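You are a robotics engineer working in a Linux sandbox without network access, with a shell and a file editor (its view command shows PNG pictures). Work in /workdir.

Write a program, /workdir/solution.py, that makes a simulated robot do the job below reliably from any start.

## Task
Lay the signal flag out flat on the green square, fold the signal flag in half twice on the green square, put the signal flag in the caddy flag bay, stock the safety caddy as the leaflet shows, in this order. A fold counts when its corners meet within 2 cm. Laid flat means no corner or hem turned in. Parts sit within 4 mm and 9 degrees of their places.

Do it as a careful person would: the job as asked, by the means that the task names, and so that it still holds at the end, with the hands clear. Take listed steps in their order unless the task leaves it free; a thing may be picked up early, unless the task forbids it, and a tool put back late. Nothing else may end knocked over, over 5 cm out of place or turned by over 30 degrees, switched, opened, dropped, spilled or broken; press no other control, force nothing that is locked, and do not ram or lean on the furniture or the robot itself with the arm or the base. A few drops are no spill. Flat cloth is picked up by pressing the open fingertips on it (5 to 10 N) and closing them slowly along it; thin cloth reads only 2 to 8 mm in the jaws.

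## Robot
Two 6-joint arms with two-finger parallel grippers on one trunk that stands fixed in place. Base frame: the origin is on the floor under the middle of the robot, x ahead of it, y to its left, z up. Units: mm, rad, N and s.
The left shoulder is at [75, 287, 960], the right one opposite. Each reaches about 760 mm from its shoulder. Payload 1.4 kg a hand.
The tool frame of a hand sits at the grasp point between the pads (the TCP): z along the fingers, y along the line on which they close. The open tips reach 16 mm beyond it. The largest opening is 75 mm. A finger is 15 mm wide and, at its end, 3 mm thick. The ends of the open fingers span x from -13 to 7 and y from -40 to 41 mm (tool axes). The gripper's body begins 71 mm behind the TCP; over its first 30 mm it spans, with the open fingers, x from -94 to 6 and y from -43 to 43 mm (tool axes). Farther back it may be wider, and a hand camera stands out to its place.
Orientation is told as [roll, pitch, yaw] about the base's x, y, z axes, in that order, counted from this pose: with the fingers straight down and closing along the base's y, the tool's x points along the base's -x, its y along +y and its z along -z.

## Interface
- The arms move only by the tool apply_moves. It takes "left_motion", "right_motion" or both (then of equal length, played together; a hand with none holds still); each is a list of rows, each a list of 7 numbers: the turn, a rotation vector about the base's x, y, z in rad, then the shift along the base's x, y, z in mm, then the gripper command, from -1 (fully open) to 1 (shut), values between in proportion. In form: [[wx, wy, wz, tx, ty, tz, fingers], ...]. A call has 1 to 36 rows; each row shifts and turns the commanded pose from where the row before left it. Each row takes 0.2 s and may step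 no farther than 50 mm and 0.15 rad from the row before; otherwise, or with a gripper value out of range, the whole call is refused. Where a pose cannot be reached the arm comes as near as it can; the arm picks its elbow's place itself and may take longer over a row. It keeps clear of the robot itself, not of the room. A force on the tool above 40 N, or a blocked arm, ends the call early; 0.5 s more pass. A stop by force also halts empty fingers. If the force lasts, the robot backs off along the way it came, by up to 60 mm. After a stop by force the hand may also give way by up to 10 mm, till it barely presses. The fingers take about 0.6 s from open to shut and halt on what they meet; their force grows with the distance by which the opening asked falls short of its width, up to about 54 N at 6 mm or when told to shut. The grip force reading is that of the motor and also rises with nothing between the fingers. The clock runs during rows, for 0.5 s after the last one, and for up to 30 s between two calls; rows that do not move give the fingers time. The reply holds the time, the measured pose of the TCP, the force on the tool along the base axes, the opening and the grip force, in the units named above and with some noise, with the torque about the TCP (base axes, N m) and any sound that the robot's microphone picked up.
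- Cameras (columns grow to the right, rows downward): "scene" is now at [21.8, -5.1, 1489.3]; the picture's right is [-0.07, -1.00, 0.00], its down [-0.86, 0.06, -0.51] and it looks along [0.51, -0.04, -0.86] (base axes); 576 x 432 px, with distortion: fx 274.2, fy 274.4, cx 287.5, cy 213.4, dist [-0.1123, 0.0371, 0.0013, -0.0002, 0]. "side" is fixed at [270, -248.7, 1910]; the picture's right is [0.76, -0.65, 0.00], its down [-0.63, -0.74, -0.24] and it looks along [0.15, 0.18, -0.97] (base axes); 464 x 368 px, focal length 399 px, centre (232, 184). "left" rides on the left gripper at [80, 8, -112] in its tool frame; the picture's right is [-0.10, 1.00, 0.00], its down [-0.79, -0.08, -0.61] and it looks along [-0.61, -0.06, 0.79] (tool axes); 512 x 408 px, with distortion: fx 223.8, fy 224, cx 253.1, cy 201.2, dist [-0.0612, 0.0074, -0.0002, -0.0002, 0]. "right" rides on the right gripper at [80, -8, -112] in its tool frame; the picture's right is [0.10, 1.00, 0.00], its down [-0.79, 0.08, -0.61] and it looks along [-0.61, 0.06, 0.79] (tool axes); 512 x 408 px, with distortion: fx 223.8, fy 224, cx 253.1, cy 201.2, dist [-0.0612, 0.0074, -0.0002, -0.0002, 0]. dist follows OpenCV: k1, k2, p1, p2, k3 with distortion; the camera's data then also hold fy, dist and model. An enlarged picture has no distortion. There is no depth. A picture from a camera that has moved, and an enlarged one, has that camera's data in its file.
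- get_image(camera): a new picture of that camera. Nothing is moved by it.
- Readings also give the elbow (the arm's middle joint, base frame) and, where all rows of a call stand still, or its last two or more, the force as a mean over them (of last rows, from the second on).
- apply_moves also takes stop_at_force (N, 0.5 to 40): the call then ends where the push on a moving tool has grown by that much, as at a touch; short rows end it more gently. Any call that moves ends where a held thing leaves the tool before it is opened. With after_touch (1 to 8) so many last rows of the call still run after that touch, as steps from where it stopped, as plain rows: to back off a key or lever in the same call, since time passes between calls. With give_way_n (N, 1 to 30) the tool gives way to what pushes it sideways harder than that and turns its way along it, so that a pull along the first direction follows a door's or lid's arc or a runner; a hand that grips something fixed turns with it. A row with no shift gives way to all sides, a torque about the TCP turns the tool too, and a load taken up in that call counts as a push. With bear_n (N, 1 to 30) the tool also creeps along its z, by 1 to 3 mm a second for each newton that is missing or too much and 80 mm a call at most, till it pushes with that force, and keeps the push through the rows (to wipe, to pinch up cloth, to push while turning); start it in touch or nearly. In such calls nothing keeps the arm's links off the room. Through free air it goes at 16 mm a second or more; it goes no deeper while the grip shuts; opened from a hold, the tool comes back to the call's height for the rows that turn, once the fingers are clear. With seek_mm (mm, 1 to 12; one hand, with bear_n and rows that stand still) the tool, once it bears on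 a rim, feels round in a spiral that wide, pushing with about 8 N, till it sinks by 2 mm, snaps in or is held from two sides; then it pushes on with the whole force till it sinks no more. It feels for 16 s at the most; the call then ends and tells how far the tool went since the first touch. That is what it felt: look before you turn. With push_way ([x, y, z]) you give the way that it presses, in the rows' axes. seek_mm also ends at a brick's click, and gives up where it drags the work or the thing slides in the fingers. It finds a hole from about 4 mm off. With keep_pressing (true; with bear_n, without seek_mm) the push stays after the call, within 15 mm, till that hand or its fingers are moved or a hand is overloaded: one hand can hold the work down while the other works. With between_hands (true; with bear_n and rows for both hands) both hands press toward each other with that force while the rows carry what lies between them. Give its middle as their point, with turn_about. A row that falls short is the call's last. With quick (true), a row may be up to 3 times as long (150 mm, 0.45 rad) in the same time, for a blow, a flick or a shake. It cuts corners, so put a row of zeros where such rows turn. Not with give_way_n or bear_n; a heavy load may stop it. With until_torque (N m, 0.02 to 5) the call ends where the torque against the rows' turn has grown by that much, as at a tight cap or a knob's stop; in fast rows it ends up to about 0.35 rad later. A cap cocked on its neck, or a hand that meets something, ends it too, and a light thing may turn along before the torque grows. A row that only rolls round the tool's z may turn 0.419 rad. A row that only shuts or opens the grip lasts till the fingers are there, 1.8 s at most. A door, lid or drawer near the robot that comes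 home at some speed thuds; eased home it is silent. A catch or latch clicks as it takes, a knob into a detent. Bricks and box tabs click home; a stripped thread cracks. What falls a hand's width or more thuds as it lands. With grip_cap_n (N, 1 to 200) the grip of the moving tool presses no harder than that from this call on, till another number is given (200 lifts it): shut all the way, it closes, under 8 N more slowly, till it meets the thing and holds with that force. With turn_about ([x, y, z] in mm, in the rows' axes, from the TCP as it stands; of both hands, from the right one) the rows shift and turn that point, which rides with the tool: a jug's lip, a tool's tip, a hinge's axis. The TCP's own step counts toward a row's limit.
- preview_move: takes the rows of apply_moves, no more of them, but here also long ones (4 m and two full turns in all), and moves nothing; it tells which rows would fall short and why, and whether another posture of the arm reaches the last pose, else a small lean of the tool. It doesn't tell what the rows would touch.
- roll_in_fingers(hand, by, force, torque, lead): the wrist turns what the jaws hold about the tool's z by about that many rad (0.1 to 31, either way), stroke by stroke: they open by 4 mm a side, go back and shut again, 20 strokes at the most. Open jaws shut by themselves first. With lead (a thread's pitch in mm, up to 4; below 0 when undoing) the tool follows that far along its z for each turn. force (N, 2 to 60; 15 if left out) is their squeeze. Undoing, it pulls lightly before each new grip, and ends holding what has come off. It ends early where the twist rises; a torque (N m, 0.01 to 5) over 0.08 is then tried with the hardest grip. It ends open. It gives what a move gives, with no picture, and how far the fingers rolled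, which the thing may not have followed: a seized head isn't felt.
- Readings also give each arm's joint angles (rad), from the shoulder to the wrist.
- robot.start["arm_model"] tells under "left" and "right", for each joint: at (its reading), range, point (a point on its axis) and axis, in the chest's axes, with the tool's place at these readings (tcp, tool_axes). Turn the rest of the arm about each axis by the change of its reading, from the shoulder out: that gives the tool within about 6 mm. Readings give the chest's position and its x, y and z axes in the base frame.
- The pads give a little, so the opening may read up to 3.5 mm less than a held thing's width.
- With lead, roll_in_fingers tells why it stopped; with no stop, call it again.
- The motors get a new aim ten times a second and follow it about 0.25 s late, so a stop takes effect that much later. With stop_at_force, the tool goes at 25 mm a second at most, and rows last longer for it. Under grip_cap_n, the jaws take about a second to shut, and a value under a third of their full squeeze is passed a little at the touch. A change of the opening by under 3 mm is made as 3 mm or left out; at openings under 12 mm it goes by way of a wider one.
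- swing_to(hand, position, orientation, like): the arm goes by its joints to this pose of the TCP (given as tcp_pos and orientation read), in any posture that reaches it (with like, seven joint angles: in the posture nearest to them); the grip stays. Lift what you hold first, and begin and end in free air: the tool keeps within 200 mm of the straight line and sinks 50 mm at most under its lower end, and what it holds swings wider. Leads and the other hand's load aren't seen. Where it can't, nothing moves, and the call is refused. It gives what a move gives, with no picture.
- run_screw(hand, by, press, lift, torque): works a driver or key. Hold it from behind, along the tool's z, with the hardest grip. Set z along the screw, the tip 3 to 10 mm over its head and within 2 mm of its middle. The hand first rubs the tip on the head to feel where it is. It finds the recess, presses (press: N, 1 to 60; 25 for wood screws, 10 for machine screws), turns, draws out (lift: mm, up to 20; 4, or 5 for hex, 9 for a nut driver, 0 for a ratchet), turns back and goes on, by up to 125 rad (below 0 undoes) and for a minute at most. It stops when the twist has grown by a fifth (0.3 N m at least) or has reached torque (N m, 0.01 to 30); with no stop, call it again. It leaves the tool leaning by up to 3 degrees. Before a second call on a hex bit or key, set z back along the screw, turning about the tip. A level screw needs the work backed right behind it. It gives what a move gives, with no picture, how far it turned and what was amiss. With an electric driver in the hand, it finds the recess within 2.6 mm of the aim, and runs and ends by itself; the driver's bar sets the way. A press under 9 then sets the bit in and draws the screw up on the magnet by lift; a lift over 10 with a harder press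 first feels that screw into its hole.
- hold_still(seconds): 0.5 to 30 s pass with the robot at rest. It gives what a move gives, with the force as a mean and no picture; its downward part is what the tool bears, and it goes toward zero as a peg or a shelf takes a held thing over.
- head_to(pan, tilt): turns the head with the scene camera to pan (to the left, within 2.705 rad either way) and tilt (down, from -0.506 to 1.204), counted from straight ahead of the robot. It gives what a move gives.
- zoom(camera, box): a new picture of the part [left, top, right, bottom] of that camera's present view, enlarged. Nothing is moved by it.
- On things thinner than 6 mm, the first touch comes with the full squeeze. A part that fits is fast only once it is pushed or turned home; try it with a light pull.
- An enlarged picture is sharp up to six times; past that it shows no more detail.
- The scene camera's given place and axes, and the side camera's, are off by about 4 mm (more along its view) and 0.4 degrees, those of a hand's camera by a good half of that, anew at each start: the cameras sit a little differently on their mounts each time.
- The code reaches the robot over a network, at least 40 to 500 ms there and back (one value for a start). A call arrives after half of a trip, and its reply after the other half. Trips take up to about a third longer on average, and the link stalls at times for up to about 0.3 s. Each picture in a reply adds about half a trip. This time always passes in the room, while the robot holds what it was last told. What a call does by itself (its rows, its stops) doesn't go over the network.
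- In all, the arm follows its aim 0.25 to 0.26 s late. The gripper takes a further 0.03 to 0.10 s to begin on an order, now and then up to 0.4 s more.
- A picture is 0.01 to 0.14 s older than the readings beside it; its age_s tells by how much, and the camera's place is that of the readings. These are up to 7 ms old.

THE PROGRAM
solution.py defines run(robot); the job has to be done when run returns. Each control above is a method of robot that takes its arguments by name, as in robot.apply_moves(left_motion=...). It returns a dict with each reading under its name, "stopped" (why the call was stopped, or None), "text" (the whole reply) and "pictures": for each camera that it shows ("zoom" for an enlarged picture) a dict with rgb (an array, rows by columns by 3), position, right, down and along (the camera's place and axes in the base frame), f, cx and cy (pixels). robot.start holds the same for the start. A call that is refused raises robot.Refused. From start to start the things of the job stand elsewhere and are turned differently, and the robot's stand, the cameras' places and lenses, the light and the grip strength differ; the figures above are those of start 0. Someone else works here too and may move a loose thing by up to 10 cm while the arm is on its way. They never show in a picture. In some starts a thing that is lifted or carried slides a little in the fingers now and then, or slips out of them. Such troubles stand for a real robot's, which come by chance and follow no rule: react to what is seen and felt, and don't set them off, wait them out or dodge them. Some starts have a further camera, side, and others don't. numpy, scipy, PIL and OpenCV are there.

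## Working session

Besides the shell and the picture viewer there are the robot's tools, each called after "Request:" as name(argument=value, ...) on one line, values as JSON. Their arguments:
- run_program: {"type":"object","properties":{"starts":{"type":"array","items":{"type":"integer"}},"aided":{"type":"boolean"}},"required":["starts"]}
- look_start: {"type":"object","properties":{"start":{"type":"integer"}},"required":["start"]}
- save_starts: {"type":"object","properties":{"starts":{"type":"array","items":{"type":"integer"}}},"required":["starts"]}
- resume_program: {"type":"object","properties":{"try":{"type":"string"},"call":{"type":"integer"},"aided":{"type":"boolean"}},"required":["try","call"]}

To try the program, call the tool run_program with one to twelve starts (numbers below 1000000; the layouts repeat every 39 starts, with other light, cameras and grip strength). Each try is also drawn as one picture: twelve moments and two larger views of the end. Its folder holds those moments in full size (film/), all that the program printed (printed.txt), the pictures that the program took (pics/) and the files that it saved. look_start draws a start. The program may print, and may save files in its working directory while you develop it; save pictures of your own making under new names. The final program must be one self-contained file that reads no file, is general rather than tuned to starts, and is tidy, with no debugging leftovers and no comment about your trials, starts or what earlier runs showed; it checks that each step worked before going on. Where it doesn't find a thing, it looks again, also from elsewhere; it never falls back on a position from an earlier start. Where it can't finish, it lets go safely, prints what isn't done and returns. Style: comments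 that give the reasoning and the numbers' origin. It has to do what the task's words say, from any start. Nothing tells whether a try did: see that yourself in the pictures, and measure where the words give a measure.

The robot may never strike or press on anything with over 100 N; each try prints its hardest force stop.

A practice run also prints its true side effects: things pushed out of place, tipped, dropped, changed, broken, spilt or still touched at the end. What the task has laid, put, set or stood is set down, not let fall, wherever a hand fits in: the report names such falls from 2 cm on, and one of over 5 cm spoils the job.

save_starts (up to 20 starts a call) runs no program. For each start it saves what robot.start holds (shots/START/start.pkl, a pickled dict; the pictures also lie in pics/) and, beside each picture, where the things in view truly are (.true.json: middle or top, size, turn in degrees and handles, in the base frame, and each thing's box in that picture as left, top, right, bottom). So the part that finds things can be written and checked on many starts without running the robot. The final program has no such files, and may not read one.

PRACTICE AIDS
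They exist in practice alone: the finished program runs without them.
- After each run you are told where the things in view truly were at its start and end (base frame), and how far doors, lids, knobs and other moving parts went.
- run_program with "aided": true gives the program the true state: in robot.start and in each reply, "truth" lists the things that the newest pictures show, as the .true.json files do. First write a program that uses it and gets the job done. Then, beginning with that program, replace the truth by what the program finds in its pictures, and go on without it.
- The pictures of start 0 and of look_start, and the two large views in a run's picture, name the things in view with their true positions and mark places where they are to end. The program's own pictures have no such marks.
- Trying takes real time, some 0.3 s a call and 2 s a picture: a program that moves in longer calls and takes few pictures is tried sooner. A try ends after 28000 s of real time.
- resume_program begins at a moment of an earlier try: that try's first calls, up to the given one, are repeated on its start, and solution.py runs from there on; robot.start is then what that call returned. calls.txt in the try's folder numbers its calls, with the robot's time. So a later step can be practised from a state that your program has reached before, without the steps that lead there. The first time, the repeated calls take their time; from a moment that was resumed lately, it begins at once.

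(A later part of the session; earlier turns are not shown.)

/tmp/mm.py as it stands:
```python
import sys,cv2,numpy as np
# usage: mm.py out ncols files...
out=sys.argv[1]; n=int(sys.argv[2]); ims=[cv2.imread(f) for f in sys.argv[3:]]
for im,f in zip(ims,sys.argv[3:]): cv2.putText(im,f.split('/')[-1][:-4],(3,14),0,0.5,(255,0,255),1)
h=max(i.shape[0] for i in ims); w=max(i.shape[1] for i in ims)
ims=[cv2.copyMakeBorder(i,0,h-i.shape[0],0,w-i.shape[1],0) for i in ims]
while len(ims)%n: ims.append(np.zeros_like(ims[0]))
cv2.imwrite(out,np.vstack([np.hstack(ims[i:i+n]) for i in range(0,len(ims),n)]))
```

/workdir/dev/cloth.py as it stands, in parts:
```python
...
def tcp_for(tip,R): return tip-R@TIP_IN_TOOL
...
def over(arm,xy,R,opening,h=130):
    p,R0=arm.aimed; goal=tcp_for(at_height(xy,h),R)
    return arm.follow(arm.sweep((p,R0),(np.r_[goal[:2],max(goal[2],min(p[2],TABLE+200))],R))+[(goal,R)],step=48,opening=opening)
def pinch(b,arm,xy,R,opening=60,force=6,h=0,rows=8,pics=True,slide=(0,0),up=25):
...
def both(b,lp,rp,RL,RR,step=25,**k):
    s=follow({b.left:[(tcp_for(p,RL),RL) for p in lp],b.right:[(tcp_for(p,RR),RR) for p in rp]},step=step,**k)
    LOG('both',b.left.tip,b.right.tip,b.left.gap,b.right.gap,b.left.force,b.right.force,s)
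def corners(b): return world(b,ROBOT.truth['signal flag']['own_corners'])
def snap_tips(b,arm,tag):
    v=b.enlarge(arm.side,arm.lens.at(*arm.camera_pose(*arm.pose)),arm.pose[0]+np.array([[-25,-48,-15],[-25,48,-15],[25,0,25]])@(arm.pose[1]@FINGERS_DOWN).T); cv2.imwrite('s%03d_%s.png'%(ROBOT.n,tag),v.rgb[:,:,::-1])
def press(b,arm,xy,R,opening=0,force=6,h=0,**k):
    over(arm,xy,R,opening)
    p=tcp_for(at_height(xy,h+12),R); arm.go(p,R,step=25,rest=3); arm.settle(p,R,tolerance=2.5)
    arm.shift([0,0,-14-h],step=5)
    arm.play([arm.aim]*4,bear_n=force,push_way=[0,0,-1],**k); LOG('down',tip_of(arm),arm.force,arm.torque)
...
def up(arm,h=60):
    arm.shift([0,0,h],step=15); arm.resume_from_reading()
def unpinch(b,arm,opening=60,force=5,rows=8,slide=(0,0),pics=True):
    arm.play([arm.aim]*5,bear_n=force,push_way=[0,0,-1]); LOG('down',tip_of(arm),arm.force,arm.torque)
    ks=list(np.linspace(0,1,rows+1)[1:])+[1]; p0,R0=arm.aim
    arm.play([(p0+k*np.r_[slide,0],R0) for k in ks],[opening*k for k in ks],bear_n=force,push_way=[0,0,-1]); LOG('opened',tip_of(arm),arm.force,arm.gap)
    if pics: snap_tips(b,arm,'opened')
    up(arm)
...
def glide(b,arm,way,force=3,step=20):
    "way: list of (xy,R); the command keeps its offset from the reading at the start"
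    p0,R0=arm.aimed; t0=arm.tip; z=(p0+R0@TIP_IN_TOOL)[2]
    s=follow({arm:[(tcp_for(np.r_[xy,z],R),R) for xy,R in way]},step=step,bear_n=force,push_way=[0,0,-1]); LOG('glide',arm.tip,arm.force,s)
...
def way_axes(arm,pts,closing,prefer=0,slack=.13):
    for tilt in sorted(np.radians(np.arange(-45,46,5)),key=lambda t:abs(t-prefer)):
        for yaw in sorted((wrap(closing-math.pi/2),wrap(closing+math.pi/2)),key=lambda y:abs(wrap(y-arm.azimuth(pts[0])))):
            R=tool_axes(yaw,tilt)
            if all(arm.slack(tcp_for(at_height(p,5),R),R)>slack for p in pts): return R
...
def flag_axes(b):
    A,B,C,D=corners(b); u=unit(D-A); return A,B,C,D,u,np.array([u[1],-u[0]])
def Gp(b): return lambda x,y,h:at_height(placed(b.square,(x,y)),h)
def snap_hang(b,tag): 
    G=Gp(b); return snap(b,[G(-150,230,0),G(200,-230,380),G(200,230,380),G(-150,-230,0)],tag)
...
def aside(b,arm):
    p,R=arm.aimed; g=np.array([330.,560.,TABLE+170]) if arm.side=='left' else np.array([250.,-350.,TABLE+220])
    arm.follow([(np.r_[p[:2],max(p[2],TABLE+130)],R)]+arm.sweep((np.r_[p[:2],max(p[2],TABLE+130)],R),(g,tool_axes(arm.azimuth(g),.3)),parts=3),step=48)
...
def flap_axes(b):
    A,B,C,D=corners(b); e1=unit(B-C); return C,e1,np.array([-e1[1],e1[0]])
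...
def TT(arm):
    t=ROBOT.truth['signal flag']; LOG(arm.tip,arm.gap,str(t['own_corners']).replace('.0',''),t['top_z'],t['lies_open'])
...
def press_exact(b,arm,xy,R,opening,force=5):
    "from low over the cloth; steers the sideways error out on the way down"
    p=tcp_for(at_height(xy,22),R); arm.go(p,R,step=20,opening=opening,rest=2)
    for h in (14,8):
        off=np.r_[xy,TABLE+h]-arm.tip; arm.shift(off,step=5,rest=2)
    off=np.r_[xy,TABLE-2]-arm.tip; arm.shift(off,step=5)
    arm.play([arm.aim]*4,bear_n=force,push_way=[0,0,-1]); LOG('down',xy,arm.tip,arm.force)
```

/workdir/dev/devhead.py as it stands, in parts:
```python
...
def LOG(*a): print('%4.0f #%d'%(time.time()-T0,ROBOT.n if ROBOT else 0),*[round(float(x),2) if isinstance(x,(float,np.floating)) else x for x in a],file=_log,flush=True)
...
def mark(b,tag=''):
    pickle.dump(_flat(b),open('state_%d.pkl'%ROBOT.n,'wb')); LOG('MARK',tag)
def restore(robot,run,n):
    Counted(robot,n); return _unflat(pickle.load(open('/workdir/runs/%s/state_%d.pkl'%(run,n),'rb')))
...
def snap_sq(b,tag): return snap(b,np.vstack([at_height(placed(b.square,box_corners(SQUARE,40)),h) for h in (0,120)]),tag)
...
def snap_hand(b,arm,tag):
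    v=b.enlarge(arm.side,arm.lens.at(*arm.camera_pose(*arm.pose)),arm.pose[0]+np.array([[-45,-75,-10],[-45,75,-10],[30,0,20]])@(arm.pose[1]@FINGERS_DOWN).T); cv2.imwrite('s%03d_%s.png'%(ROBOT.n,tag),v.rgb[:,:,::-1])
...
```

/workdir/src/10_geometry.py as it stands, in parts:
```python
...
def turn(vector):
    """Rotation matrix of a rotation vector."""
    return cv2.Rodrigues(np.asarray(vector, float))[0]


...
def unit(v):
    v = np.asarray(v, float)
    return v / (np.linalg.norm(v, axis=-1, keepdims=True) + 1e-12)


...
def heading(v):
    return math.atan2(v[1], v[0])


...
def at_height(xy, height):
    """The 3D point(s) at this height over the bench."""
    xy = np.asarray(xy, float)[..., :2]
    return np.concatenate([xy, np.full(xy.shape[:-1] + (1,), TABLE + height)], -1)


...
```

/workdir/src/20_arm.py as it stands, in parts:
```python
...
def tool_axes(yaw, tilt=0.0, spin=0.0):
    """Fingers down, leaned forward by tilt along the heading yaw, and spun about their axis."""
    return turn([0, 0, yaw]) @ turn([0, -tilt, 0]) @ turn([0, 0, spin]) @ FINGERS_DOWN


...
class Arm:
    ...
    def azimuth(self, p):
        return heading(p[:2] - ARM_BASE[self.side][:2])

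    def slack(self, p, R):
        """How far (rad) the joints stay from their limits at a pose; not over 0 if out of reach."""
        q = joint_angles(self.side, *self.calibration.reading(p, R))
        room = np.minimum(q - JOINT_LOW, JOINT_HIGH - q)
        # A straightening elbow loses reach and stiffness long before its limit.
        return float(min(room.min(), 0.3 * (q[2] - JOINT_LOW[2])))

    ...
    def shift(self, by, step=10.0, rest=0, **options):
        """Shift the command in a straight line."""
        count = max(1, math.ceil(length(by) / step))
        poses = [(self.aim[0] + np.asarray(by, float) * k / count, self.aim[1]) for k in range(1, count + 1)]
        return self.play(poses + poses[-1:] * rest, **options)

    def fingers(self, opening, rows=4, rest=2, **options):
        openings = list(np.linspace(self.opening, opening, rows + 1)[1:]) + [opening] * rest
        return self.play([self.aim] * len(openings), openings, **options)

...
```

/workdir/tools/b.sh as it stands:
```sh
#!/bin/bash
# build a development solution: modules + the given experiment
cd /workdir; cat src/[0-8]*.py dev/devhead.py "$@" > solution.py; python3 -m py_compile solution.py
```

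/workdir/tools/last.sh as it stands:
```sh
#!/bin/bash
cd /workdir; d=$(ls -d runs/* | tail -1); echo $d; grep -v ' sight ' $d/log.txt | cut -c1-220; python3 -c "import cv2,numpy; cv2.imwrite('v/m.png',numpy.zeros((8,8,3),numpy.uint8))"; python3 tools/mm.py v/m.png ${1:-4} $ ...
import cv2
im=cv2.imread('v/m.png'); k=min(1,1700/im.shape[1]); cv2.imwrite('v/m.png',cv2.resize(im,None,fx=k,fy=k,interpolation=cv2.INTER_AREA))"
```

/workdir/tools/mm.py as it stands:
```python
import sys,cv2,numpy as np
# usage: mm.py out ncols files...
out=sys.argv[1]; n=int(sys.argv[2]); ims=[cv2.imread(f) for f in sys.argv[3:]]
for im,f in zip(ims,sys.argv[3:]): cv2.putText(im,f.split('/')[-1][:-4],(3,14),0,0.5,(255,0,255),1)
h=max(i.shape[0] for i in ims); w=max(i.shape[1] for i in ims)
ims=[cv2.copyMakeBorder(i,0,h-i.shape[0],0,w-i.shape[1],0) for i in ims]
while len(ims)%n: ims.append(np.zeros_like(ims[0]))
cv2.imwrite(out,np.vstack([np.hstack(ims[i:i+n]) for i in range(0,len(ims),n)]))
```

Request:
resume_program(try="049_start0", call=49, aided=true)

```text
start 0: the program ran to its end; ended at 219 s after 71 calls; force stops 0; side effects: none; picture: runs/050_start0/film.png
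truly, at the start (base frame, mm): signal flag middle [485.0, 176.0, 743.0], its own corners [[326.0, 320.0, 740.0], [334.0, 25.0, 740.0], [550.0, 239.0, 741.0], [629.0, 351.0, 740.0]], 74% lying open; green square top [485.0, 215.0, 740.0], turned -90.0 degrees; caddy flag bay top [437.0, -135.0, 744.0], turned -90.0 degrees; signal horn middle [485.0, -342.0, 804.0], turned 43.0 degrees; flashlight middle [572.0, -547.0, 797.0], turned 57.0 degrees; spare plug tube middle [487.0, -420.0, 790.0], turned -137.0 degrees; shear pin tube middle [365.0, -455.0, 775.0], turned -53.0 degrees; large bung middle [425.0, -474.0, 782.0], turned 18.0 degrees; medium bung middle [553.0, -440.0, 776.0], turned -125.0 degrees; small bung middle [420.0, -359.0, 770.0], turned -109.0 degrees; patch tub middle [360.0, -324.0, 778.0], turned -177.0 degrees; safety caddy middle [500.0, -135.0, 760.0], turned -90.0 degrees
truly, at the end (base frame, mm): signal flag middle [496.0, 274.0, 745.0], its own corners [[379.0, 427.0, 740.0], [352.0, 174.0, 740.0], [541.0, 279.0, 743.0], [642.0, 370.0, 740.0]], 51% lying open; green square top [485.0, 215.0, 740.0], turned -90.0 degrees; caddy flag bay top [437.0, -135.0, 744.0], turned -90.0 degrees; signal horn middle [485.0, -342.0, 804.0], turned 43.0 degrees; flashlight middle [572.0, -547.0, 797.0], turned 57.0 degrees; spare plug tube middle [487.0, -420.0, 790.0], turned -137.0 degrees; shear pin tube middle [365.0, -455.0, 775.0], turned -53.0 degrees; large bung middle [425.0, -474.0, 782.0], turned 18.0 degrees; medium bung middle [553.0, -440.0, 776.0], turned -125.0 degrees; small bung middle [420.0, -359.0, 770.0], turned -109.0 degrees; patch tub middle [360.0, -324.0, 778.0], turned -177.0 degrees; safety caddy middle [500.0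, -135.0, 760.0], turned -90.0 degrees
```

```bash
cd /workdir; rm $(ls -d runs/* | tail -1)/*_start.png; tools/last.sh 6 | grep -v "MARK\|down"
```

```text
runs/050_start0
  10 #50 snap start [[323.0, 418.0, 740.0], [309.0, 125.0, 740.0], [542.0, 321.0, 741.0], [628.0, 427.0, 740.0]] 765.0 0.74
  10 #50 --- 50 5 20
  47 #57 [535.44 303.06 737.87] 19.4 [[338, 422, 740], [318, 134, 740], [538, 317, 741], [617, 421, 740]] 766.0 0.67
  59 #59 [535.68 303.44 774.13] 19.4 [[336, 423, 740], [317, 133, 740], [540, 318, 741], [621, 421, 740]] 765.0 0.68
  91 #64 [533.18 303.83 760.31] 57.9 [[335, 427, 740], [321, 148, 740], [539, 324, 742], [620, 430, 740]] 765.0 0.67
  91 #64 --- 62 5 20
 130 #71 [531.52 300.   737.44] 18.4 [[353, 432, 740], [328, 161, 740], [541, 302, 742], [602, 420, 740]] 774.0 0.58
 145 #73 [530.79 300.17 774.02] 18.2 [[349, 433, 740], [328, 162, 740], [539, 302, 776], [610, 422, 740]] 804.0 0.6
 188 #78 [530.08 302.23 759.01] 69.8 [[360, 429, 740], [324, 152, 740], [542, 284, 743], [614, 407, 740]] 770.0 0.6
 188 #78 --- 62 14 18
 248 #85 [532.75 267.67 737.38] 17.9 [[376, 426, 740], [338, 155, 740], [542, 269, 746], [614, 388, 740]] 772.0 0.53
 258 #87 [532.73 268.48 773.27] 17.8 [[371, 427, 740], [336, 155, 740], [544, 280, 746], [624, 387, 740]] 771.0 0.55
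 289 #92 [530.83 269.25 760.62] 69.8 [[362, 430, 740], [340, 170, 740], [547, 298, 742], [638, 387, 740]] 768.0 0.55
 289 #92 --- 75 8 20
 331 #99 [534.91 269.84 737.54] 18.4 [[377, 426, 740], [354, 181, 741], [546, 272, 741], [619, 382, 740]] 784.0 0.48
 344 #101 [535.57 270.04 774.23] 18.2 [[374, 427, 740], [352, 180, 741], [545, 277, 742], [627, 382, 740]] 780.0 0.49
 388 #106 [533.86 273.94 760.63] 75.0 [[369, 426, 740], [350, 178, 740], [541, 297, 741], [646, 374, 740]] 776.0 0.52
 388 #106 --- 44 4 14
 413 #113 [528.48 280.54 737.36] 12.5 [[377, 426, 740], [359, 179, 740], [544, 285, 742], [639, 375, 740]] 779.0 0.49
 423 #115 [528.74 281.23 771.84] 12.5 [[376, 427, 740], [358, 179, 740], [543, 287, 741], [641, 375, 740]] 776.0 0.5
 443 #120 [528.38 284.4  761.49] 52.2 [[379, 427, 740], [352, 174, 740], [541, 279, 743], [642, 370, 740]] 775.0 0.51
```

View /workdir/v/m.png

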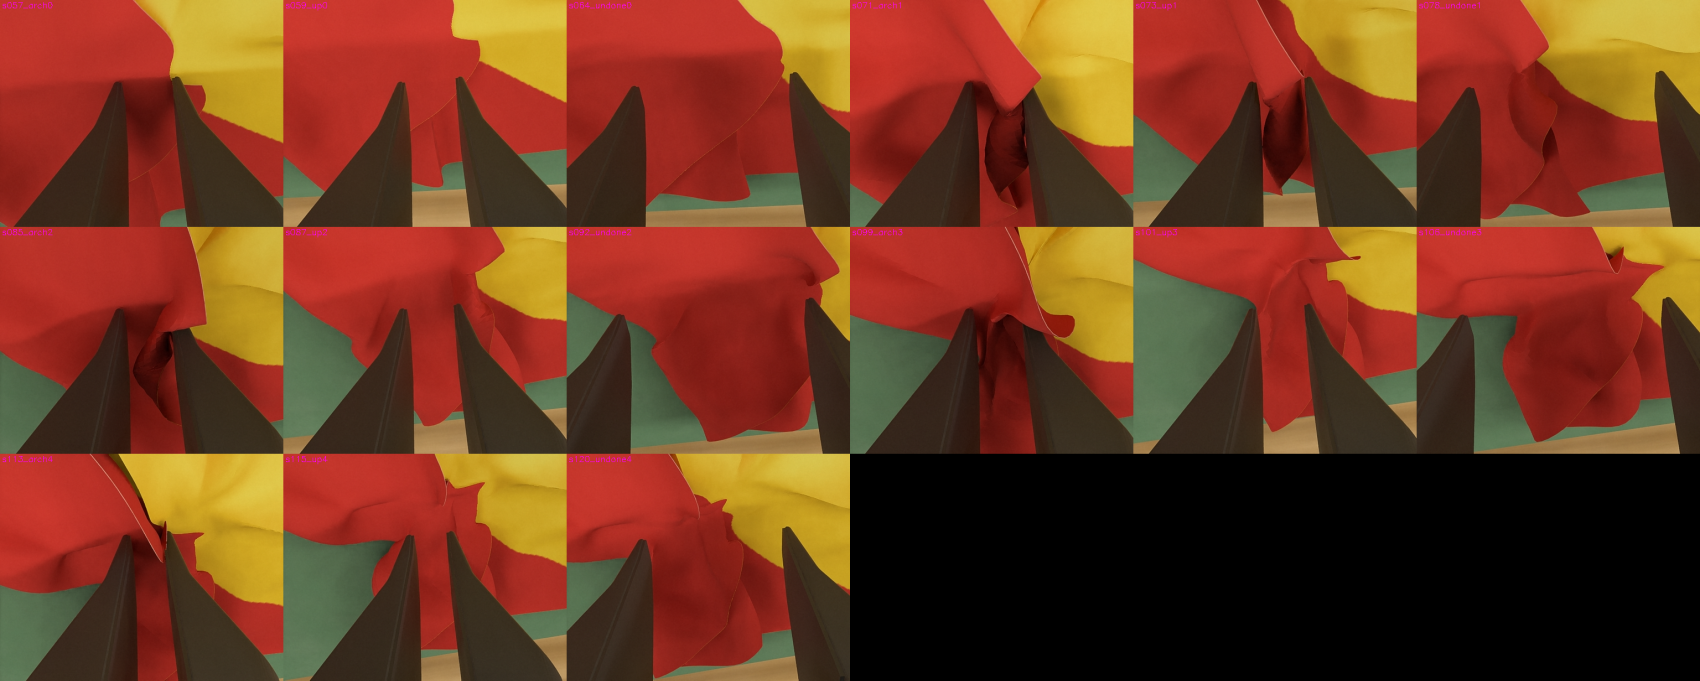

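```bash
cd /workdir; cat > dev/e42.py <<'E'
def run(robot):
    b=restore(robot,'009_start0',38); L,R=b.left,b.right; G=Gp(b); snap_sq(b,'start')
    A,B,C,D,u,v=flag_axes(b); _,e1,e2=flap_axes(b)
    a=A+175*u+14*v; RL=turn(np.r_[u,0]*math.radians(-12))@way_axes(L,[a],0,slack=.15) if False else tool_axes(0,0)
    RL=way_axes(L,[a],heading(u)+math.pi/2,slack=.15)
    press(b,L,a,RL,0,9,keep_pressing=True); mark(b)
    p=C+100*e1+22*e2; RR=tool_axes(R.azimuth(p),math.radians(42)); LOG('slack',R.slack(tcp_for(at_height(p,0),RR),RR))
    over(R,p,RR,0,h=90); press_exact(b,R,p,RR,0,2); snap_sq(b,'down'); mark(b)
    for k in range(4):
        p=p+40*unit(v+.0*u); glide(b,R,[(p,RR)],force=2,step=4); snap_sq(b,'k%d'%k)
    mark(b); up(R); snap_sq(b,'end')
E
tools/b.sh dev/cloth.py dev/e42.py
```

```text
(no output)
```

Request:
resume_program(try="009_start0", call=38, aided=true)

```text
start 0: the program ran to its end; ended at 109 s after 22 calls; force stops 0; side effects: signal flag is still touched; picture: runs/051_start0/film.png
truly, at the start (base frame, mm): signal flag middle [485.0, 176.0, 743.0], its own corners [[326.0, 320.0, 740.0], [334.0, 25.0, 740.0], [550.0, 239.0, 741.0], [629.0, 351.0, 740.0]], 74% lying open; green square top [485.0, 215.0, 740.0], turned -90.0 degrees; caddy flag bay top [437.0, -135.0, 744.0], turned -90.0 degrees; signal horn middle [485.0, -342.0, 804.0], turned 43.0 degrees; flashlight middle [572.0, -547.0, 797.0], turned 57.0 degrees; spare plug tube middle [487.0, -420.0, 790.0], turned -137.0 degrees; shear pin tube middle [365.0, -455.0, 775.0], turned -53.0 degrees; large bung middle [425.0, -474.0, 782.0], turned 18.0 degrees; medium bung middle [553.0, -440.0, 776.0], turned -125.0 degrees; small bung middle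 [420.0, -359.0, 770.0], turned -109.0 degrees; patch tub middle [360.0, -324.0, 778.0], turned -177.0 degrees; safety caddy middle [500.0, -135.0, 760.0], turned -90.0 degrees
truly, at the end (base frame, mm): signal flag middle [482.0, 159.0, 745.0], its own corners [[343.0, 321.0, 740.0], [387.0, 72.0, 776.0], [432.0, 88.0, 742.0], [621.0, 333.0, 740.0]], 65% lying open; green square top [485.0, 215.0, 740.0], turned -90.0 degrees; caddy flag bay top [457.0, -240.0, 744.0], turned -71.0 degrees; signal horn middle [499.0, -374.0, 804.0], turned 45.0 degrees; flashlight middle [572.0, -547.0, 797.0], turned 57.0 degrees; spare plug tube middle [487.0, -420.0, 790.0], turned -137.0 degrees; shear pin tube middle [365.0, -455.0, 775.0], turned -53.0 degrees; large bung middle [425.0, -474.0, 782.0], turned 18.0 degrees; medium bung middle [553.0, -440.0, 776.0], turned -125.0 degrees; small bung middle [430.0, -385.0, 770.0], turned -106.0 degrees; patch tub middle [359.0, -340.0, 778.0], turned 170.0 degrees; safety caddy middle [517.0, -220.0, 760.0], turned -71.0 degrees; caddy leaflet middle [916.0, -123.0, 873.0], turned -78.0 degrees
```

```bash
cd /workdir; rm $(ls -d runs/* | tail -1)/*_start.png; tools/last.sh 3 | grep -v "MARK"
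```

```text
runs/051_start0
   1 #39 snap start [[326.0, 320.0, 740.0], [334.0, 25.0, 740.0], [550.0, 239.0, 741.0], [629.0, 351.0, 740.0]] 769.0 0.74
  10 #43 down [492.77 326.22 734.53] [1.56 0.06 7.96] [-0.02 -0.08 -0.01]
  10 #43 slack 0.28
  50 #49 down [488.37 155.28] [492.73 159.32 744.58] [-2.9  -2.97  4.36]
  51 #50 snap down [[326.0, 319.0, 740.0], [341.0, 27.0, 740.0], [553.0, 244.0, 741.0], [628.0, 354.0, 740.0]] 765.0 0.73
  63 #51 glide [498.62 130.36 745.09] [2.1 4.9 2.4] None
  65 #52 snap k0 [[343.0, 322.0, 740.0], [340.0, 27.0, 740.0], [533.0, 226.0, 741.0], [629.0, 344.0, 740.0]] 771.0 0.7
  77 #53 glide [503.09  94.72 744.89] [1.  5.9 3.3] None
  78 #54 snap k1 [[343.0, 322.0, 740.0], [347.0, 37.0, 740.0], [492.0, 191.0, 744.0], [629.0, 342.0, 740.0]] 772.0 0.7
  94 #55 glide [508.31  57.79 744.32] [-0.8  6.6  5. ] None
  96 #56 snap k2 [[345.0, 319.0, 740.0], [366.0, 70.0, 741.0], [472.0, 148.0, 741.0], [624.0, 336.0, 740.0]] 783.0 0.69
 112 #57 glide [512.9   17.41 744.15] [-0.1  7.   4.6] None
 114 #58 snap k3 [[345.0, 317.0, 740.0], [398.0, 76.0, 787.0], [439.0, 76.0, 742.0], [619.0, 331.0, 740.0]] 787.0 0.64
 122 #60 snap end [[343.0, 321.0, 740.0], [387.0, 73.0, 775.0], [432.0, 88.0, 743.0], [621.0, 333.0, 740.0]] 785.0 0.65
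```

View /workdir/v/m.png

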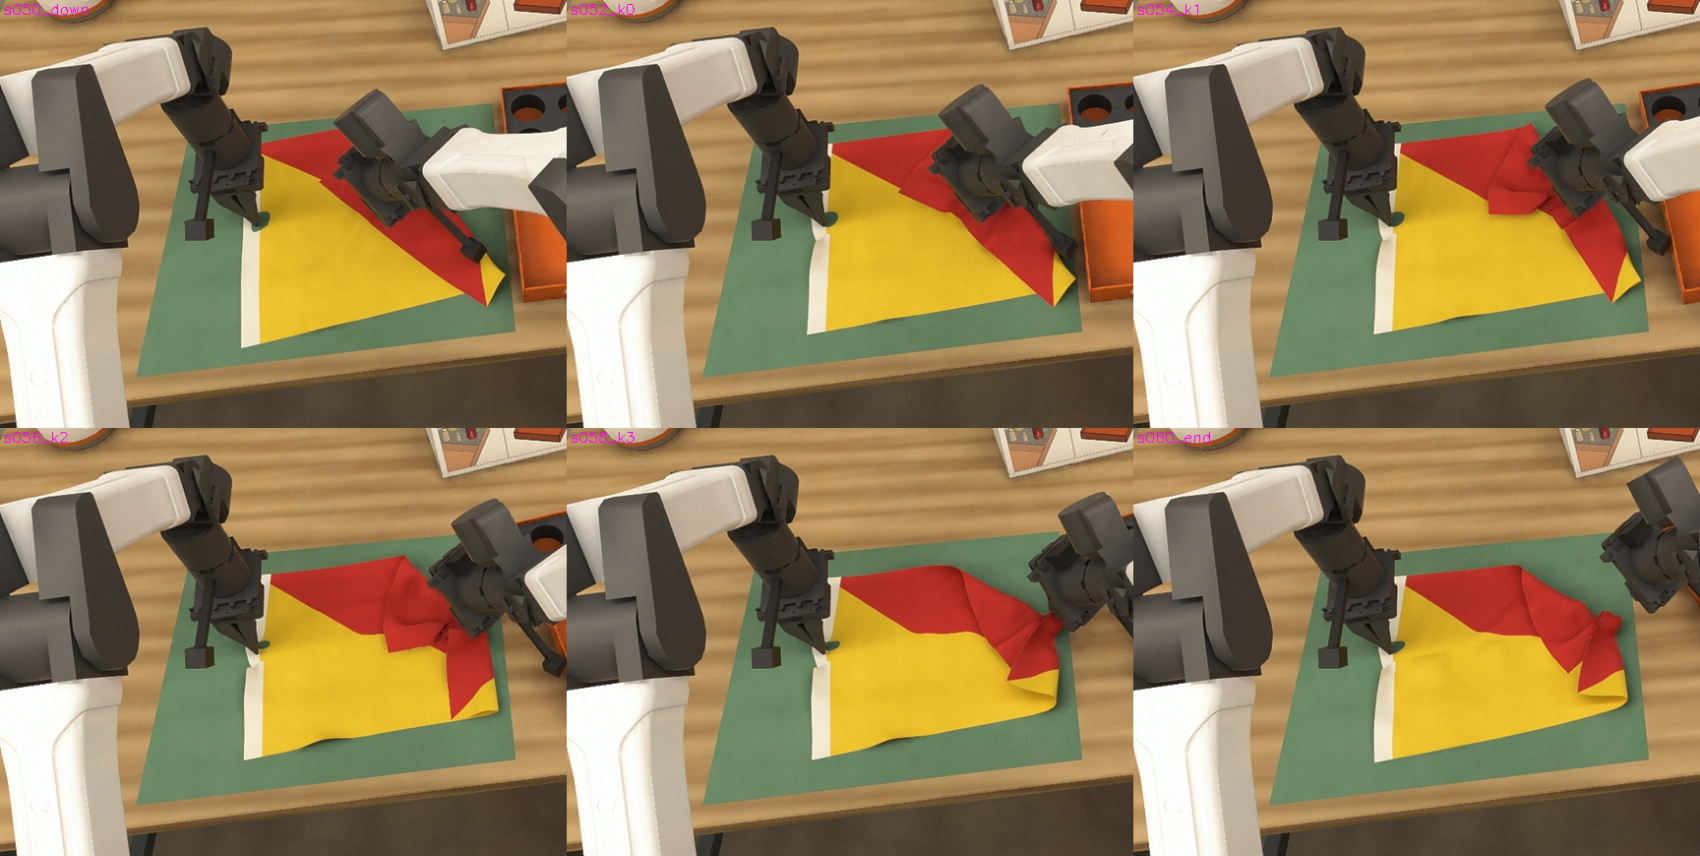

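```bash
cd /workdir; cat > dev/e43.py <<'E'
def run(robot):
    b=restore(robot,'047_start0',64); L,R=b.left,b.right; G=Gp(b)
    L.shift([0,0,-20],step=6,rest=1); snap_hand(b,L,'low'); L.fingers(40,rows=4); snap_hand(b,L,'open'); TT(L); up(L); aside(b,L); snap_sq(b,'released'); mark(b)
    A,B,C,D=corners(b); d=unit([-.45,-1]); a=B-d*170; LOG('anchor',a)
    RL=way_axes(L,[a],math.pi/2,slack=.15); press(b,L,a,RL,0,8,keep_pressing=True); mark(b)
    p=B-d*18; RR=tool_axes(heading(-d),math.radians(10)); LOG('slack',R.slack(tcp_for(at_height(p,0),RR),RR))
    over(R,p,RR,0,h=90); press_exact(b,R,p,RR,0,2); snap_sq(b,'down'); mark(b)
    for k in range(3):
        p=p+45*d; glide(b,R,[(p,RR)],force=2,step=6); snap_hand(b,R,'k%d'%k); TT(R)
    up(R); up(L); aside(b,R); aside(b,L); snap_sq(b,'end'); mark(b)
E
tools/b.sh dev/cloth.py dev/e43.py
```

```text
(no output)
```

Request:
resume_program(try="047_start0", call=64, aided=true)

```text
start 0: the program ran to its end; ended at 161 s after 30 calls; force stops 0; side effects: none; picture: runs/052_start0/film.png
truly, at the start (base frame, mm): signal flag middle [485.0, 176.0, 743.0], its own corners [[326.0, 320.0, 740.0], [334.0, 25.0, 740.0], [550.0, 239.0, 741.0], [629.0, 351.0, 740.0]], 74% lying open; green square top [485.0, 215.0, 740.0], turned -90.0 degrees; caddy flag bay top [437.0, -135.0, 744.0], turned -90.0 degrees; signal horn middle [485.0, -342.0, 804.0], turned 43.0 degrees; flashlight middle [572.0, -547.0, 797.0], turned 57.0 degrees; spare plug tube middle [487.0, -420.0, 790.0], turned -137.0 degrees; shear pin tube middle [365.0, -455.0, 775.0], turned -53.0 degrees; large bung middle [425.0, -474.0, 782.0], turned 18.0 degrees; medium bung middle [553.0, -440.0, 776.0], turned -125.0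 degrees; small bung middle [420.0, -359.0, 770.0], turned -109.0 degrees; patch tub middle [360.0, -324.0, 778.0], turned -177.0 degrees; safety caddy middle [500.0, -135.0, 760.0], turned -90.0 degrees
truly, at the end (base frame, mm): signal flag middle [472.0, 140.0, 745.0], its own corners [[351.0, 289.0, 746.0], [314.0, 35.0, 760.0], [549.0, 1.0, 749.0], [640.0, 273.0, 740.0]], 63% lying open; green square top [485.0, 215.0, 740.0], turned -90.0 degrees; caddy flag bay top [437.0, -135.0, 744.0], turned -90.0 degrees; signal horn middle [485.0, -342.0, 804.0], turned 43.0 degrees; flashlight middle [572.0, -547.0, 797.0], turned 57.0 degrees; spare plug tube middle [487.0, -420.0, 790.0], turned -137.0 degrees; shear pin tube middle [365.0, -455.0, 775.0], turned -53.0 degrees; large bung middle [425.0, -474.0, 782.0], turned 18.0 degrees; medium bung middle [553.0, -440.0, 776.0], turned -125.0 degrees; small bung middle [420.0, -359.0, 770.0], turned -109.0 degrees; patch tub middle [360.0, -324.0, 778.0], turned -177.0 degrees; safety caddy middle [500.0, -135.0, 760.0], turned -90.0 degrees
```

```bash
cd /workdir; tools/last.sh 4 | grep -v "MARK"
```

```text
runs/052_start0
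  75 #68 [618.76  11.81 753.92] 40.3 [[347, 315, 740], [388, 93, 772], [616, 25, 756], [643, 336, 740]] 772.0 0.75
  84 #71 snap released [[347.0, 315.0, 740.0], [388.0, 106.0, 770.0], [623.0, 19.0, 752.0], [643.0, 336.0, 740.0]] 772.0 0.77
  84 #71 anchor [452.08 262.43]
  92 #76 down [451.1  263.91 735.06] [-1.02  0.04  7.08] [ 0.04 -0.16 -0.03]
  92 #76 slack 0.07
 124 #82 down [389.7  123.82] [392.15 127.08 740.87] [-1.14 -1.51  2.48]
 125 #83 snap down [[347.0, 315.0, 740.0], [388.0, 105.0, 770.0], [623.0, 19.0, 752.0], [643.0, 336.0, 740.0]] 772.0 0.77
 138 #84 glide [378.91  97.16 741.5 ] [3.2 5.8 3.9] None
 140 #85 [378.91  97.16 741.5 ] 0.0 [[353, 274, 752], [361, 83, 772], [598, 27, 752], [637, 298, 740]] 778.0 0.62
 153 #86 glide [360.32  55.16 740.95] [2.  4.3 3.7] None
 155 #87 [360.32  55.16 740.95] 0.0 [[353, 272, 750], [346, 29, 770], [570, 22, 752], [636, 285, 740]] 780.0 0.59
 166 #88 glide [341.42  13.23 740.03] [2.7 3.4 1.5] None
 168 #89 [341.42  13.23 740.03] 0.0 [[353, 281, 748], [361, -12, 765], [549, 1, 749], [639, 274, 740]] 790.0 0.61
 184 #94 snap end [[351.0, 289.0, 746.0], [314.0, 35.0, 760.0], [549.0, 1.0, 749.0], [640.0, 273.0, 740.0]] 776.0 0.63
```

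View /workdir/v/m.png

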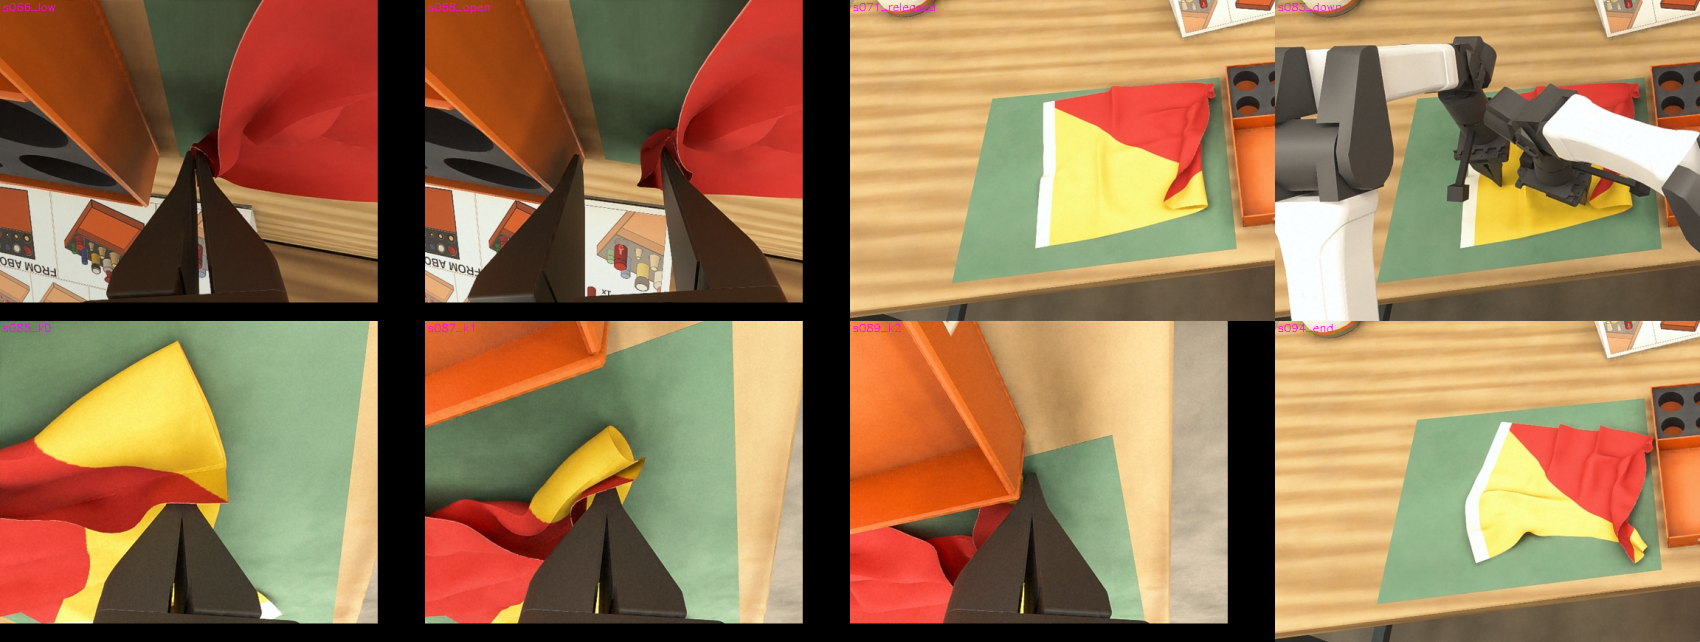

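```bash
cd /workdir; cat > dev/e44.py <<'E'
def run(robot):
    b=restore(robot,'009_start0',38); L,R=b.left,b.right; G=Gp(b); snap_sq(b,'start')
    A,B,C,D,u,v=flag_axes(b); a=A+150*u+140*v
    R0=tool_axes(L.azimuth(a),0,math.radians(-50)); press(b,L,a,R0,75,6)
    for k,(by,ang) in enumerate((((0,40),12),((0,5),36),((0,0),36))):
        a=a+by; R0=turn([0,0,math.radians(ang)])@R0
        glide(b,L,[(a,R0)],force=6,step=2.5); snap_sq(b,'k%d'%k)
    up(L); aside(b,L); snap_sq(b,'end'); mark(b)
E
tools/b.sh dev/cloth.py dev/e44.py
```

```text
(no output)
```

Request:
resume_program(try="009_start0", call=38, aided=true)

```text
start 0: the program ran to its end; ended at 105 s after 14 calls; force stops 0; side effects: none; picture: runs/053_start0/film.png
truly, at the start (base frame, mm): signal flag middle [485.0, 176.0, 743.0], its own corners [[326.0, 320.0, 740.0], [334.0, 25.0, 740.0], [550.0, 239.0, 741.0], [629.0, 351.0, 740.0]], 74% lying open; green square top [485.0, 215.0, 740.0], turned -90.0 degrees; caddy flag bay top [437.0, -135.0, 744.0], turned -90.0 degrees; signal horn middle [485.0, -342.0, 804.0], turned 43.0 degrees; flashlight middle [572.0, -547.0, 797.0], turned 57.0 degrees; spare plug tube middle [487.0, -420.0, 790.0], turned -137.0 degrees; shear pin tube middle [365.0, -455.0, 775.0], turned -53.0 degrees; large bung middle [425.0, -474.0, 782.0], turned 18.0 degrees; medium bung middle [553.0, -440.0, 776.0], turned -125.0 degrees; small bung middle [420.0, -359.0, 770.0], turned -109.0 degrees; patch tub middle [360.0, -324.0, 778.0], turned -177.0 degrees; safety caddy middle [500.0, -135.0, 760.0], turned -90.0 degrees
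truly, at the end (base frame, mm): signal flag middle [502.0, 231.0, 743.0], its own corners [[330.0, 117.0, 740.0], [620.0, 54.0, 740.0], [450.0, 305.0, 741.0], [360.0, 403.0, 740.0]], 71% lying open; green square top [485.0, 215.0, 740.0], turned -90.0 degrees; caddy flag bay top [437.0, -135.0, 744.0], turned -90.0 degrees; signal horn middle [485.0, -342.0, 804.0], turned 43.0 degrees; flashlight middle [572.0, -547.0, 797.0], turned 57.0 degrees; spare plug tube middle [487.0, -420.0, 790.0], turned -137.0 degrees; shear pin tube middle [365.0, -455.0, 775.0], turned -53.0 degrees; large bung middle [425.0, -474.0, 782.0], turned 18.0 degrees; medium bung middle [553.0, -440.0, 776.0], turned -125.0 degrees; small bung middle [420.0, -359.0, 770.0], turned -109.0 degrees; patch tub middle [360.0, -324.0, 778.0], turned -177.0 degrees
```

```bash
cd /workdir; rm $(ls -d runs/* | tail -1)/*_start.png; tools/last.sh 4
```

```text
runs/053_start0
   1 #39 snap start [[326.0, 320.0, 740.0], [334.0, 25.0, 740.0], [550.0, 239.0, 741.0], [629.0, 351.0, 740.0]] 769.0 0.74
  11 #43 down [481.23 197.91 735.83] [-0.81  0.02  5.03] [-0.27  0.24  0.04]
  23 #44 glide [482.66 234.95 735.99] [ 2.6 -2.1  7.3] None
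  24 #45 snap k0 [[307.0, 324.0, 740.0], [368.0, 36.0, 740.0], [542.0, 286.0, 741.0], [600.0, 409.0, 740.0]] 768.0 0.74
  52 #46 glide [477.45 242.24 735.59] [-3.7  1.3  7.2] None
  54 #47 snap k1 [[281.0, 212.0, 740.0], [493.0, 9.0, 740.0], [494.0, 313.0, 741.0], [475.0, 447.0, 740.0]] 765.0 0.73
  82 #48 glide [479.29 242.98 736.35] [4.  0.  7.1] None
  84 #49 snap k2 [[330.0, 119.0, 740.0], [619.0, 54.0, 740.0], [450.0, 304.0, 741.0], [360.0, 402.0, 740.0]] 765.0 0.71
  91 #52 snap end [[330.0, 117.0, 740.0], [620.0, 54.0, 740.0], [450.0, 305.0, 741.0], [360.0, 403.0, 740.0]] 765.0 0.71
  91 #52 MARK 
```

View /workdir/v/m.png

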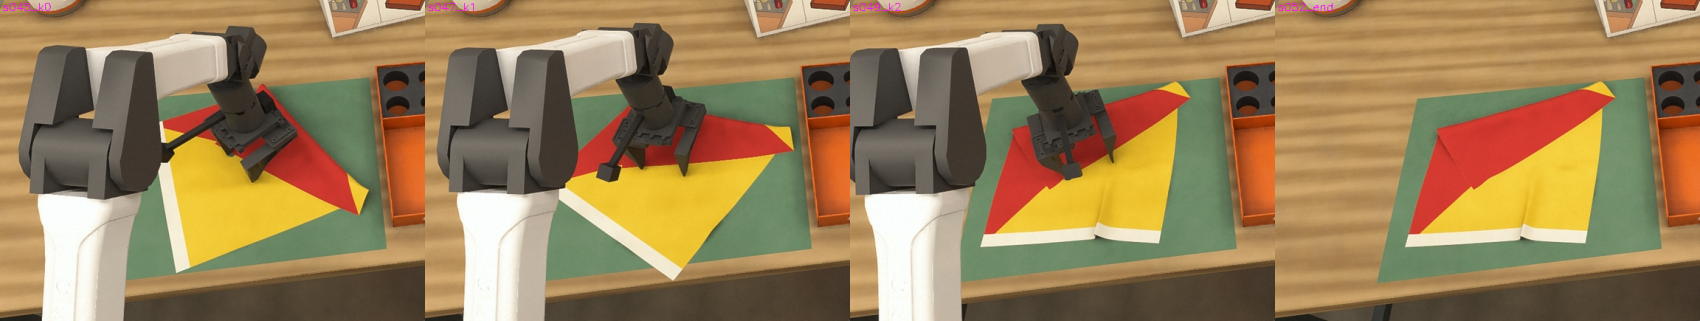

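```bash
cd /workdir; cat > dev/e45.py <<'E'
def run(robot):
    b=restore(robot,'053_start0',52); L,R=b.left,b.right; G=Gp(b); snap_sq(b,'start')
    A,B,C,D,u,v=flag_axes(b); ba,bd=unit(u+v),unit(v-u)
    pa,pd=A+31*ba,D+31*bd
    RR=way_axes(R,[pa],heading(ba)); RL=way_axes(L,[pd],heading(bd))
    if not pinch(b,R,pa,RR,opening=46,force=6,pics=False,up=15): return
    snap_tips(b,R,'A')
    if not pinch(b,L,pd,RL,opening=46,force=6,pics=False,up=15): return
    snap_tips(b,L,'D'); mark(b)
    q=-heading(v); RL=turn([0,0,q])@RL; RR=turn([0,0,q])@RR
    w=132
    both(b,[G(-110,w,80),G(-20,w,220),G(90,w,330),G(130,w,385)],[G(-110,-w,80),G(-20,-w,220),G(90,-w,330),G(130,-w,385)],RL,RR,step=20,rest=5); snap_hang(b,'hang'); mark(b)
    both(b,[G(110,w,290),G(0,w,170)],[G(110,-w,290),G(0,-w,170)],RL,RR,step=15); snap_sq(b,'half')
    both(b,[G(-120,w,45),G(-170,w,8)],[G(-120,-w,45),G(-170,-w,8)],RL,RR,step=10,rest=2); snap_sq(b,'laid'); mark(b)
    unpinch(b,R,50); unpinch(b,L,50)
    aside(b,L); aside(b,R); snap_sq(b,'end'); mark(b)
E
tools/b.sh dev/cloth.py dev/e45.py
```

```text
(no output)
```

Request:
resume_program(try="053_start0", call=52, aided=true)

```text
start 0: the program ran to its end; ended at 188 s after 36 calls; force stops 0; side effects: none; picture: runs/054_start0/film.png
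truly, at the start (base frame, mm): signal flag middle [485.0, 176.0, 743.0], its own corners [[326.0, 320.0, 740.0], [334.0, 25.0, 740.0], [550.0, 239.0, 741.0], [629.0, 351.0, 740.0]], 74% lying open; green square top [485.0, 215.0, 740.0], turned -90.0 degrees; caddy flag bay top [437.0, -135.0, 744.0], turned -90.0 degrees; signal horn middle [485.0, -342.0, 804.0], turned 43.0 degrees; flashlight middle [572.0, -547.0, 797.0], turned 57.0 degrees; spare plug tube middle [487.0, -420.0, 790.0], turned -137.0 degrees; shear pin tube middle [365.0, -455.0, 775.0], turned -53.0 degrees; large bung middle [425.0, -474.0, 782.0], turned 18.0 degrees; medium bung middle [553.0, -440.0, 776.0], turned -125.0 degrees; small bung middle [420.0, -359.0, 770.0], turned -109.0 degrees; patch tub middle [360.0, -324.0, 778.0], turned -177.0 degrees; safety caddy middle [500.0, -135.0, 760.0], turned -90.0 degrees
truly, at the end (base frame, mm): signal flag middle [424.0, 221.0, 744.0], its own corners [[297.0, 95.0, 740.0], [604.0, 85.0, 740.0], [604.0, 345.0, 740.0], [292.0, 344.0, 740.0]], 79% lying open; green square top [485.0, 215.0, 740.0], turned -90.0 degrees; caddy flag bay top [437.0, -135.0, 744.0], turned -90.0 degrees; signal horn middle [485.0, -342.0, 804.0], turned 43.0 degrees; flashlight middle [572.0, -547.0, 797.0], turned 57.0 degrees; spare plug tube middle [487.0, -420.0, 790.0], turned -137.0 degrees; shear pin tube middle [365.0, -455.0, 775.0], turned -53.0 degrees; large bung middle [425.0, -474.0, 782.0], turned 18.0 degrees; medium bung middle [553.0, -440.0, 776.0], turned -125.0 degrees; small bung middle [420.0, -359.0, 770.0], turned -109.0 degrees; patch tub middle [360.0, -324.0, 778.0], turned -177.0 degrees; safety caddy middle [500.0, -135.0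, 760.0], turned -90.0 degrees
```

```bash
cd /workdir; rm $(ls -d runs/* | tail -1)/*_start.png; tools/last.sh 4
```

```text
runs/054_start0
  92 #53 snap start [[330.0, 117.0, 740.0], [620.0, 54.0, 740.0], [450.0, 305.0, 741.0], [360.0, 403.0, 740.0]] 765.0 0.71
 107 #59 down [347.49 135.92 738.71] [-1.62 -2.51  6.4 ] [ 0.04 -0.08 -0.01]
 133 #60 shut [349.36 142.12 738.41] [-1.41 -2.1   7.  ] 1.4
 140 #61 up [349.03 136.81 742.76] [-0.52 -0.49 -1.07] 1.4 None
 171 #68 down [370.32 379.98 735.49] [-0.93  0.59  9.08] [ 0.01 -0.07  0.02]
 191 #69 shut [370.09 376.56 735.97] [0.83 0.49 7.13] 1.8
 198 #70 up [371.11 375.98 747.3 ] [ 0.24 -0.26 -0.94] 1.8 None
 199 #71 MARK 
 230 #72 both [ 606.04  350.19 1123.79] [ 608.33   88.53 1123.98] 1.8 1.4 [ 1.28 -1.19  0.53] [3.21 3.4  1.64] None
 232 #73 snap hang [[614.0, 83.0, 1110.0], [633.0, 105.0, 815.0], [632.0, 358.0, 837.0], [593.0, 338.0, 1104.0]] 1143.0 0.1
 232 #73 MARK 
 247 #74 both [477.   346.96 911.28] [480.21  87.67 912.41] 1.8 1.4 [ 2.4 -1.4 -0.3] [ 3.1  3.8 -0.9] None
 249 #75 snap half [[480.0, 79.0, 901.0], [620.0, 71.0, 740.0], [612.0, 348.0, 740.0], [460.0, 336.0, 910.0]] 923.0 0.38
 270 #76 both [306.59 344.37 751.  ] [309.23  86.38 752.  ] 1.8 1.4 [ 1.79 -1.25 -1.17] [ 1.85  3.57 -1.14] None
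 271 #77 snap laid [[310.0, 78.0, 743.0], [608.0, 88.0, 740.0], [597.0, 345.0, 740.0], [291.0, 336.0, 755.0]] 767.0 0.76
 271 #77 MARK 
 277 #78 down [309.35  87.41 744.56] [0.64 1.83 0.29] [0.04 0.01 0.07]
 290 #79 opened [305.42  81.15 739.25] [-0.24 -0.39  6.17] 49.9
 302 #82 down [307.86 348.88 742.3 ] [ 0.33 -0.18  0.5 ] [-0.08  0.    0.  ]
 310 #83 opened [305.22 349.54 736.07] [-0.1   0.64  5.53] 50.4
 321 #88 snap end [[297.0, 95.0, 740.0], [604.0, 85.0, 740.0], [604.0, 345.0, 740.0], [292.0, 344.0, 740.0]] 760.0 0.79
 321 #88 MARK 
```

View /workdir/v/m.png

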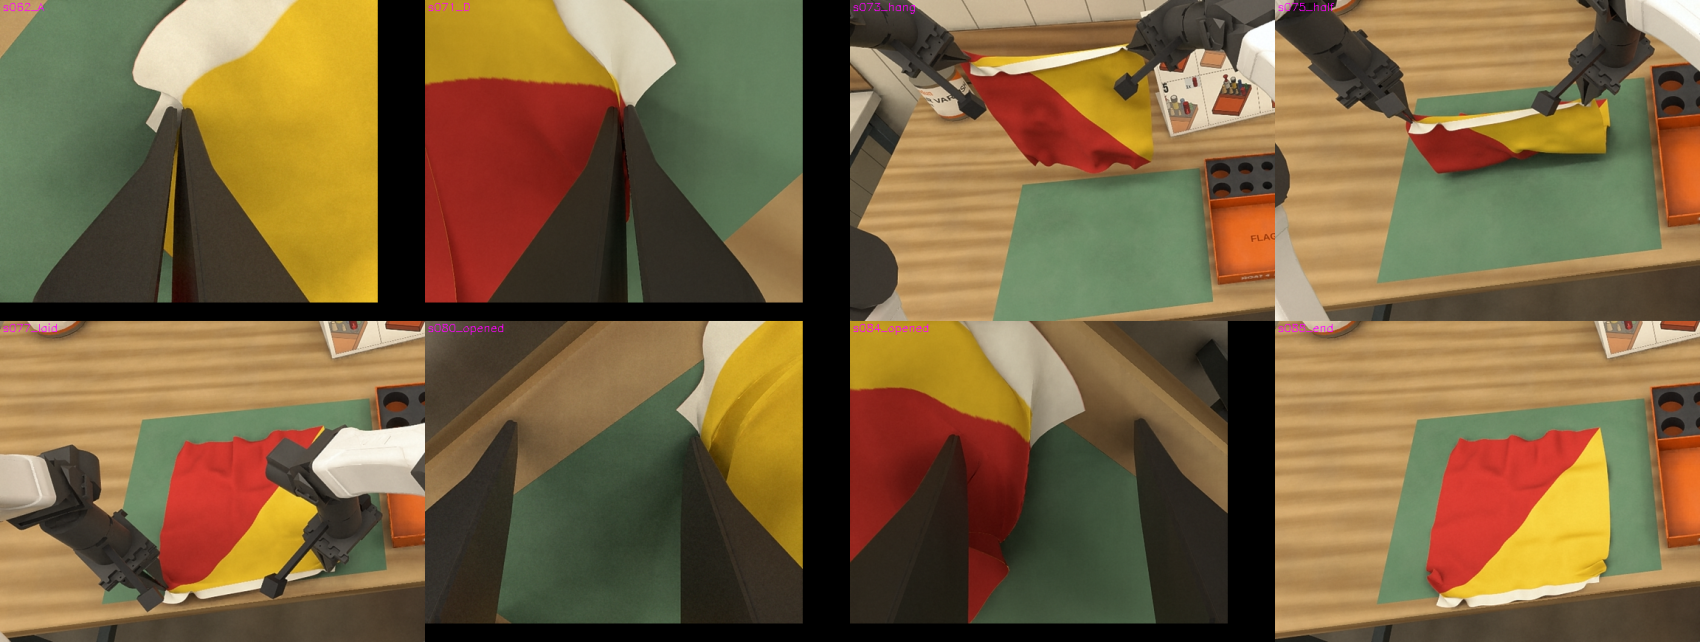

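```bash
cd /workdir; python3 -c "
import cv2,numpy as np
a=cv2.imread('runs/054_start0/s073_hang.png'); b=cv2.imread('runs/054_start0/s088_end.png'); print(a.shape)
a=a[40:250,110:430]; b=b[120:410,170:500]
a=cv2.resize(a,None,fx=2.6,fy=2.6,interpolation=cv2.INTER_CUBIC); b=cv2.resize(b,None,fx=2.4,fy=2.4,interpolation=cv2.INTER_CUBIC)
h=max(a.shape[0],b.shape[0]); o=np.zeros((h,a.shape[1]+b.shape[1],3),np.uint8); o[:a.shape[0],:a.shape[1]]=a; o[:b.shape[0],a.shape[1]:]=b; cv2.imwrite('v/m.png',o)"
```

```text
(435, 576, 3)
```

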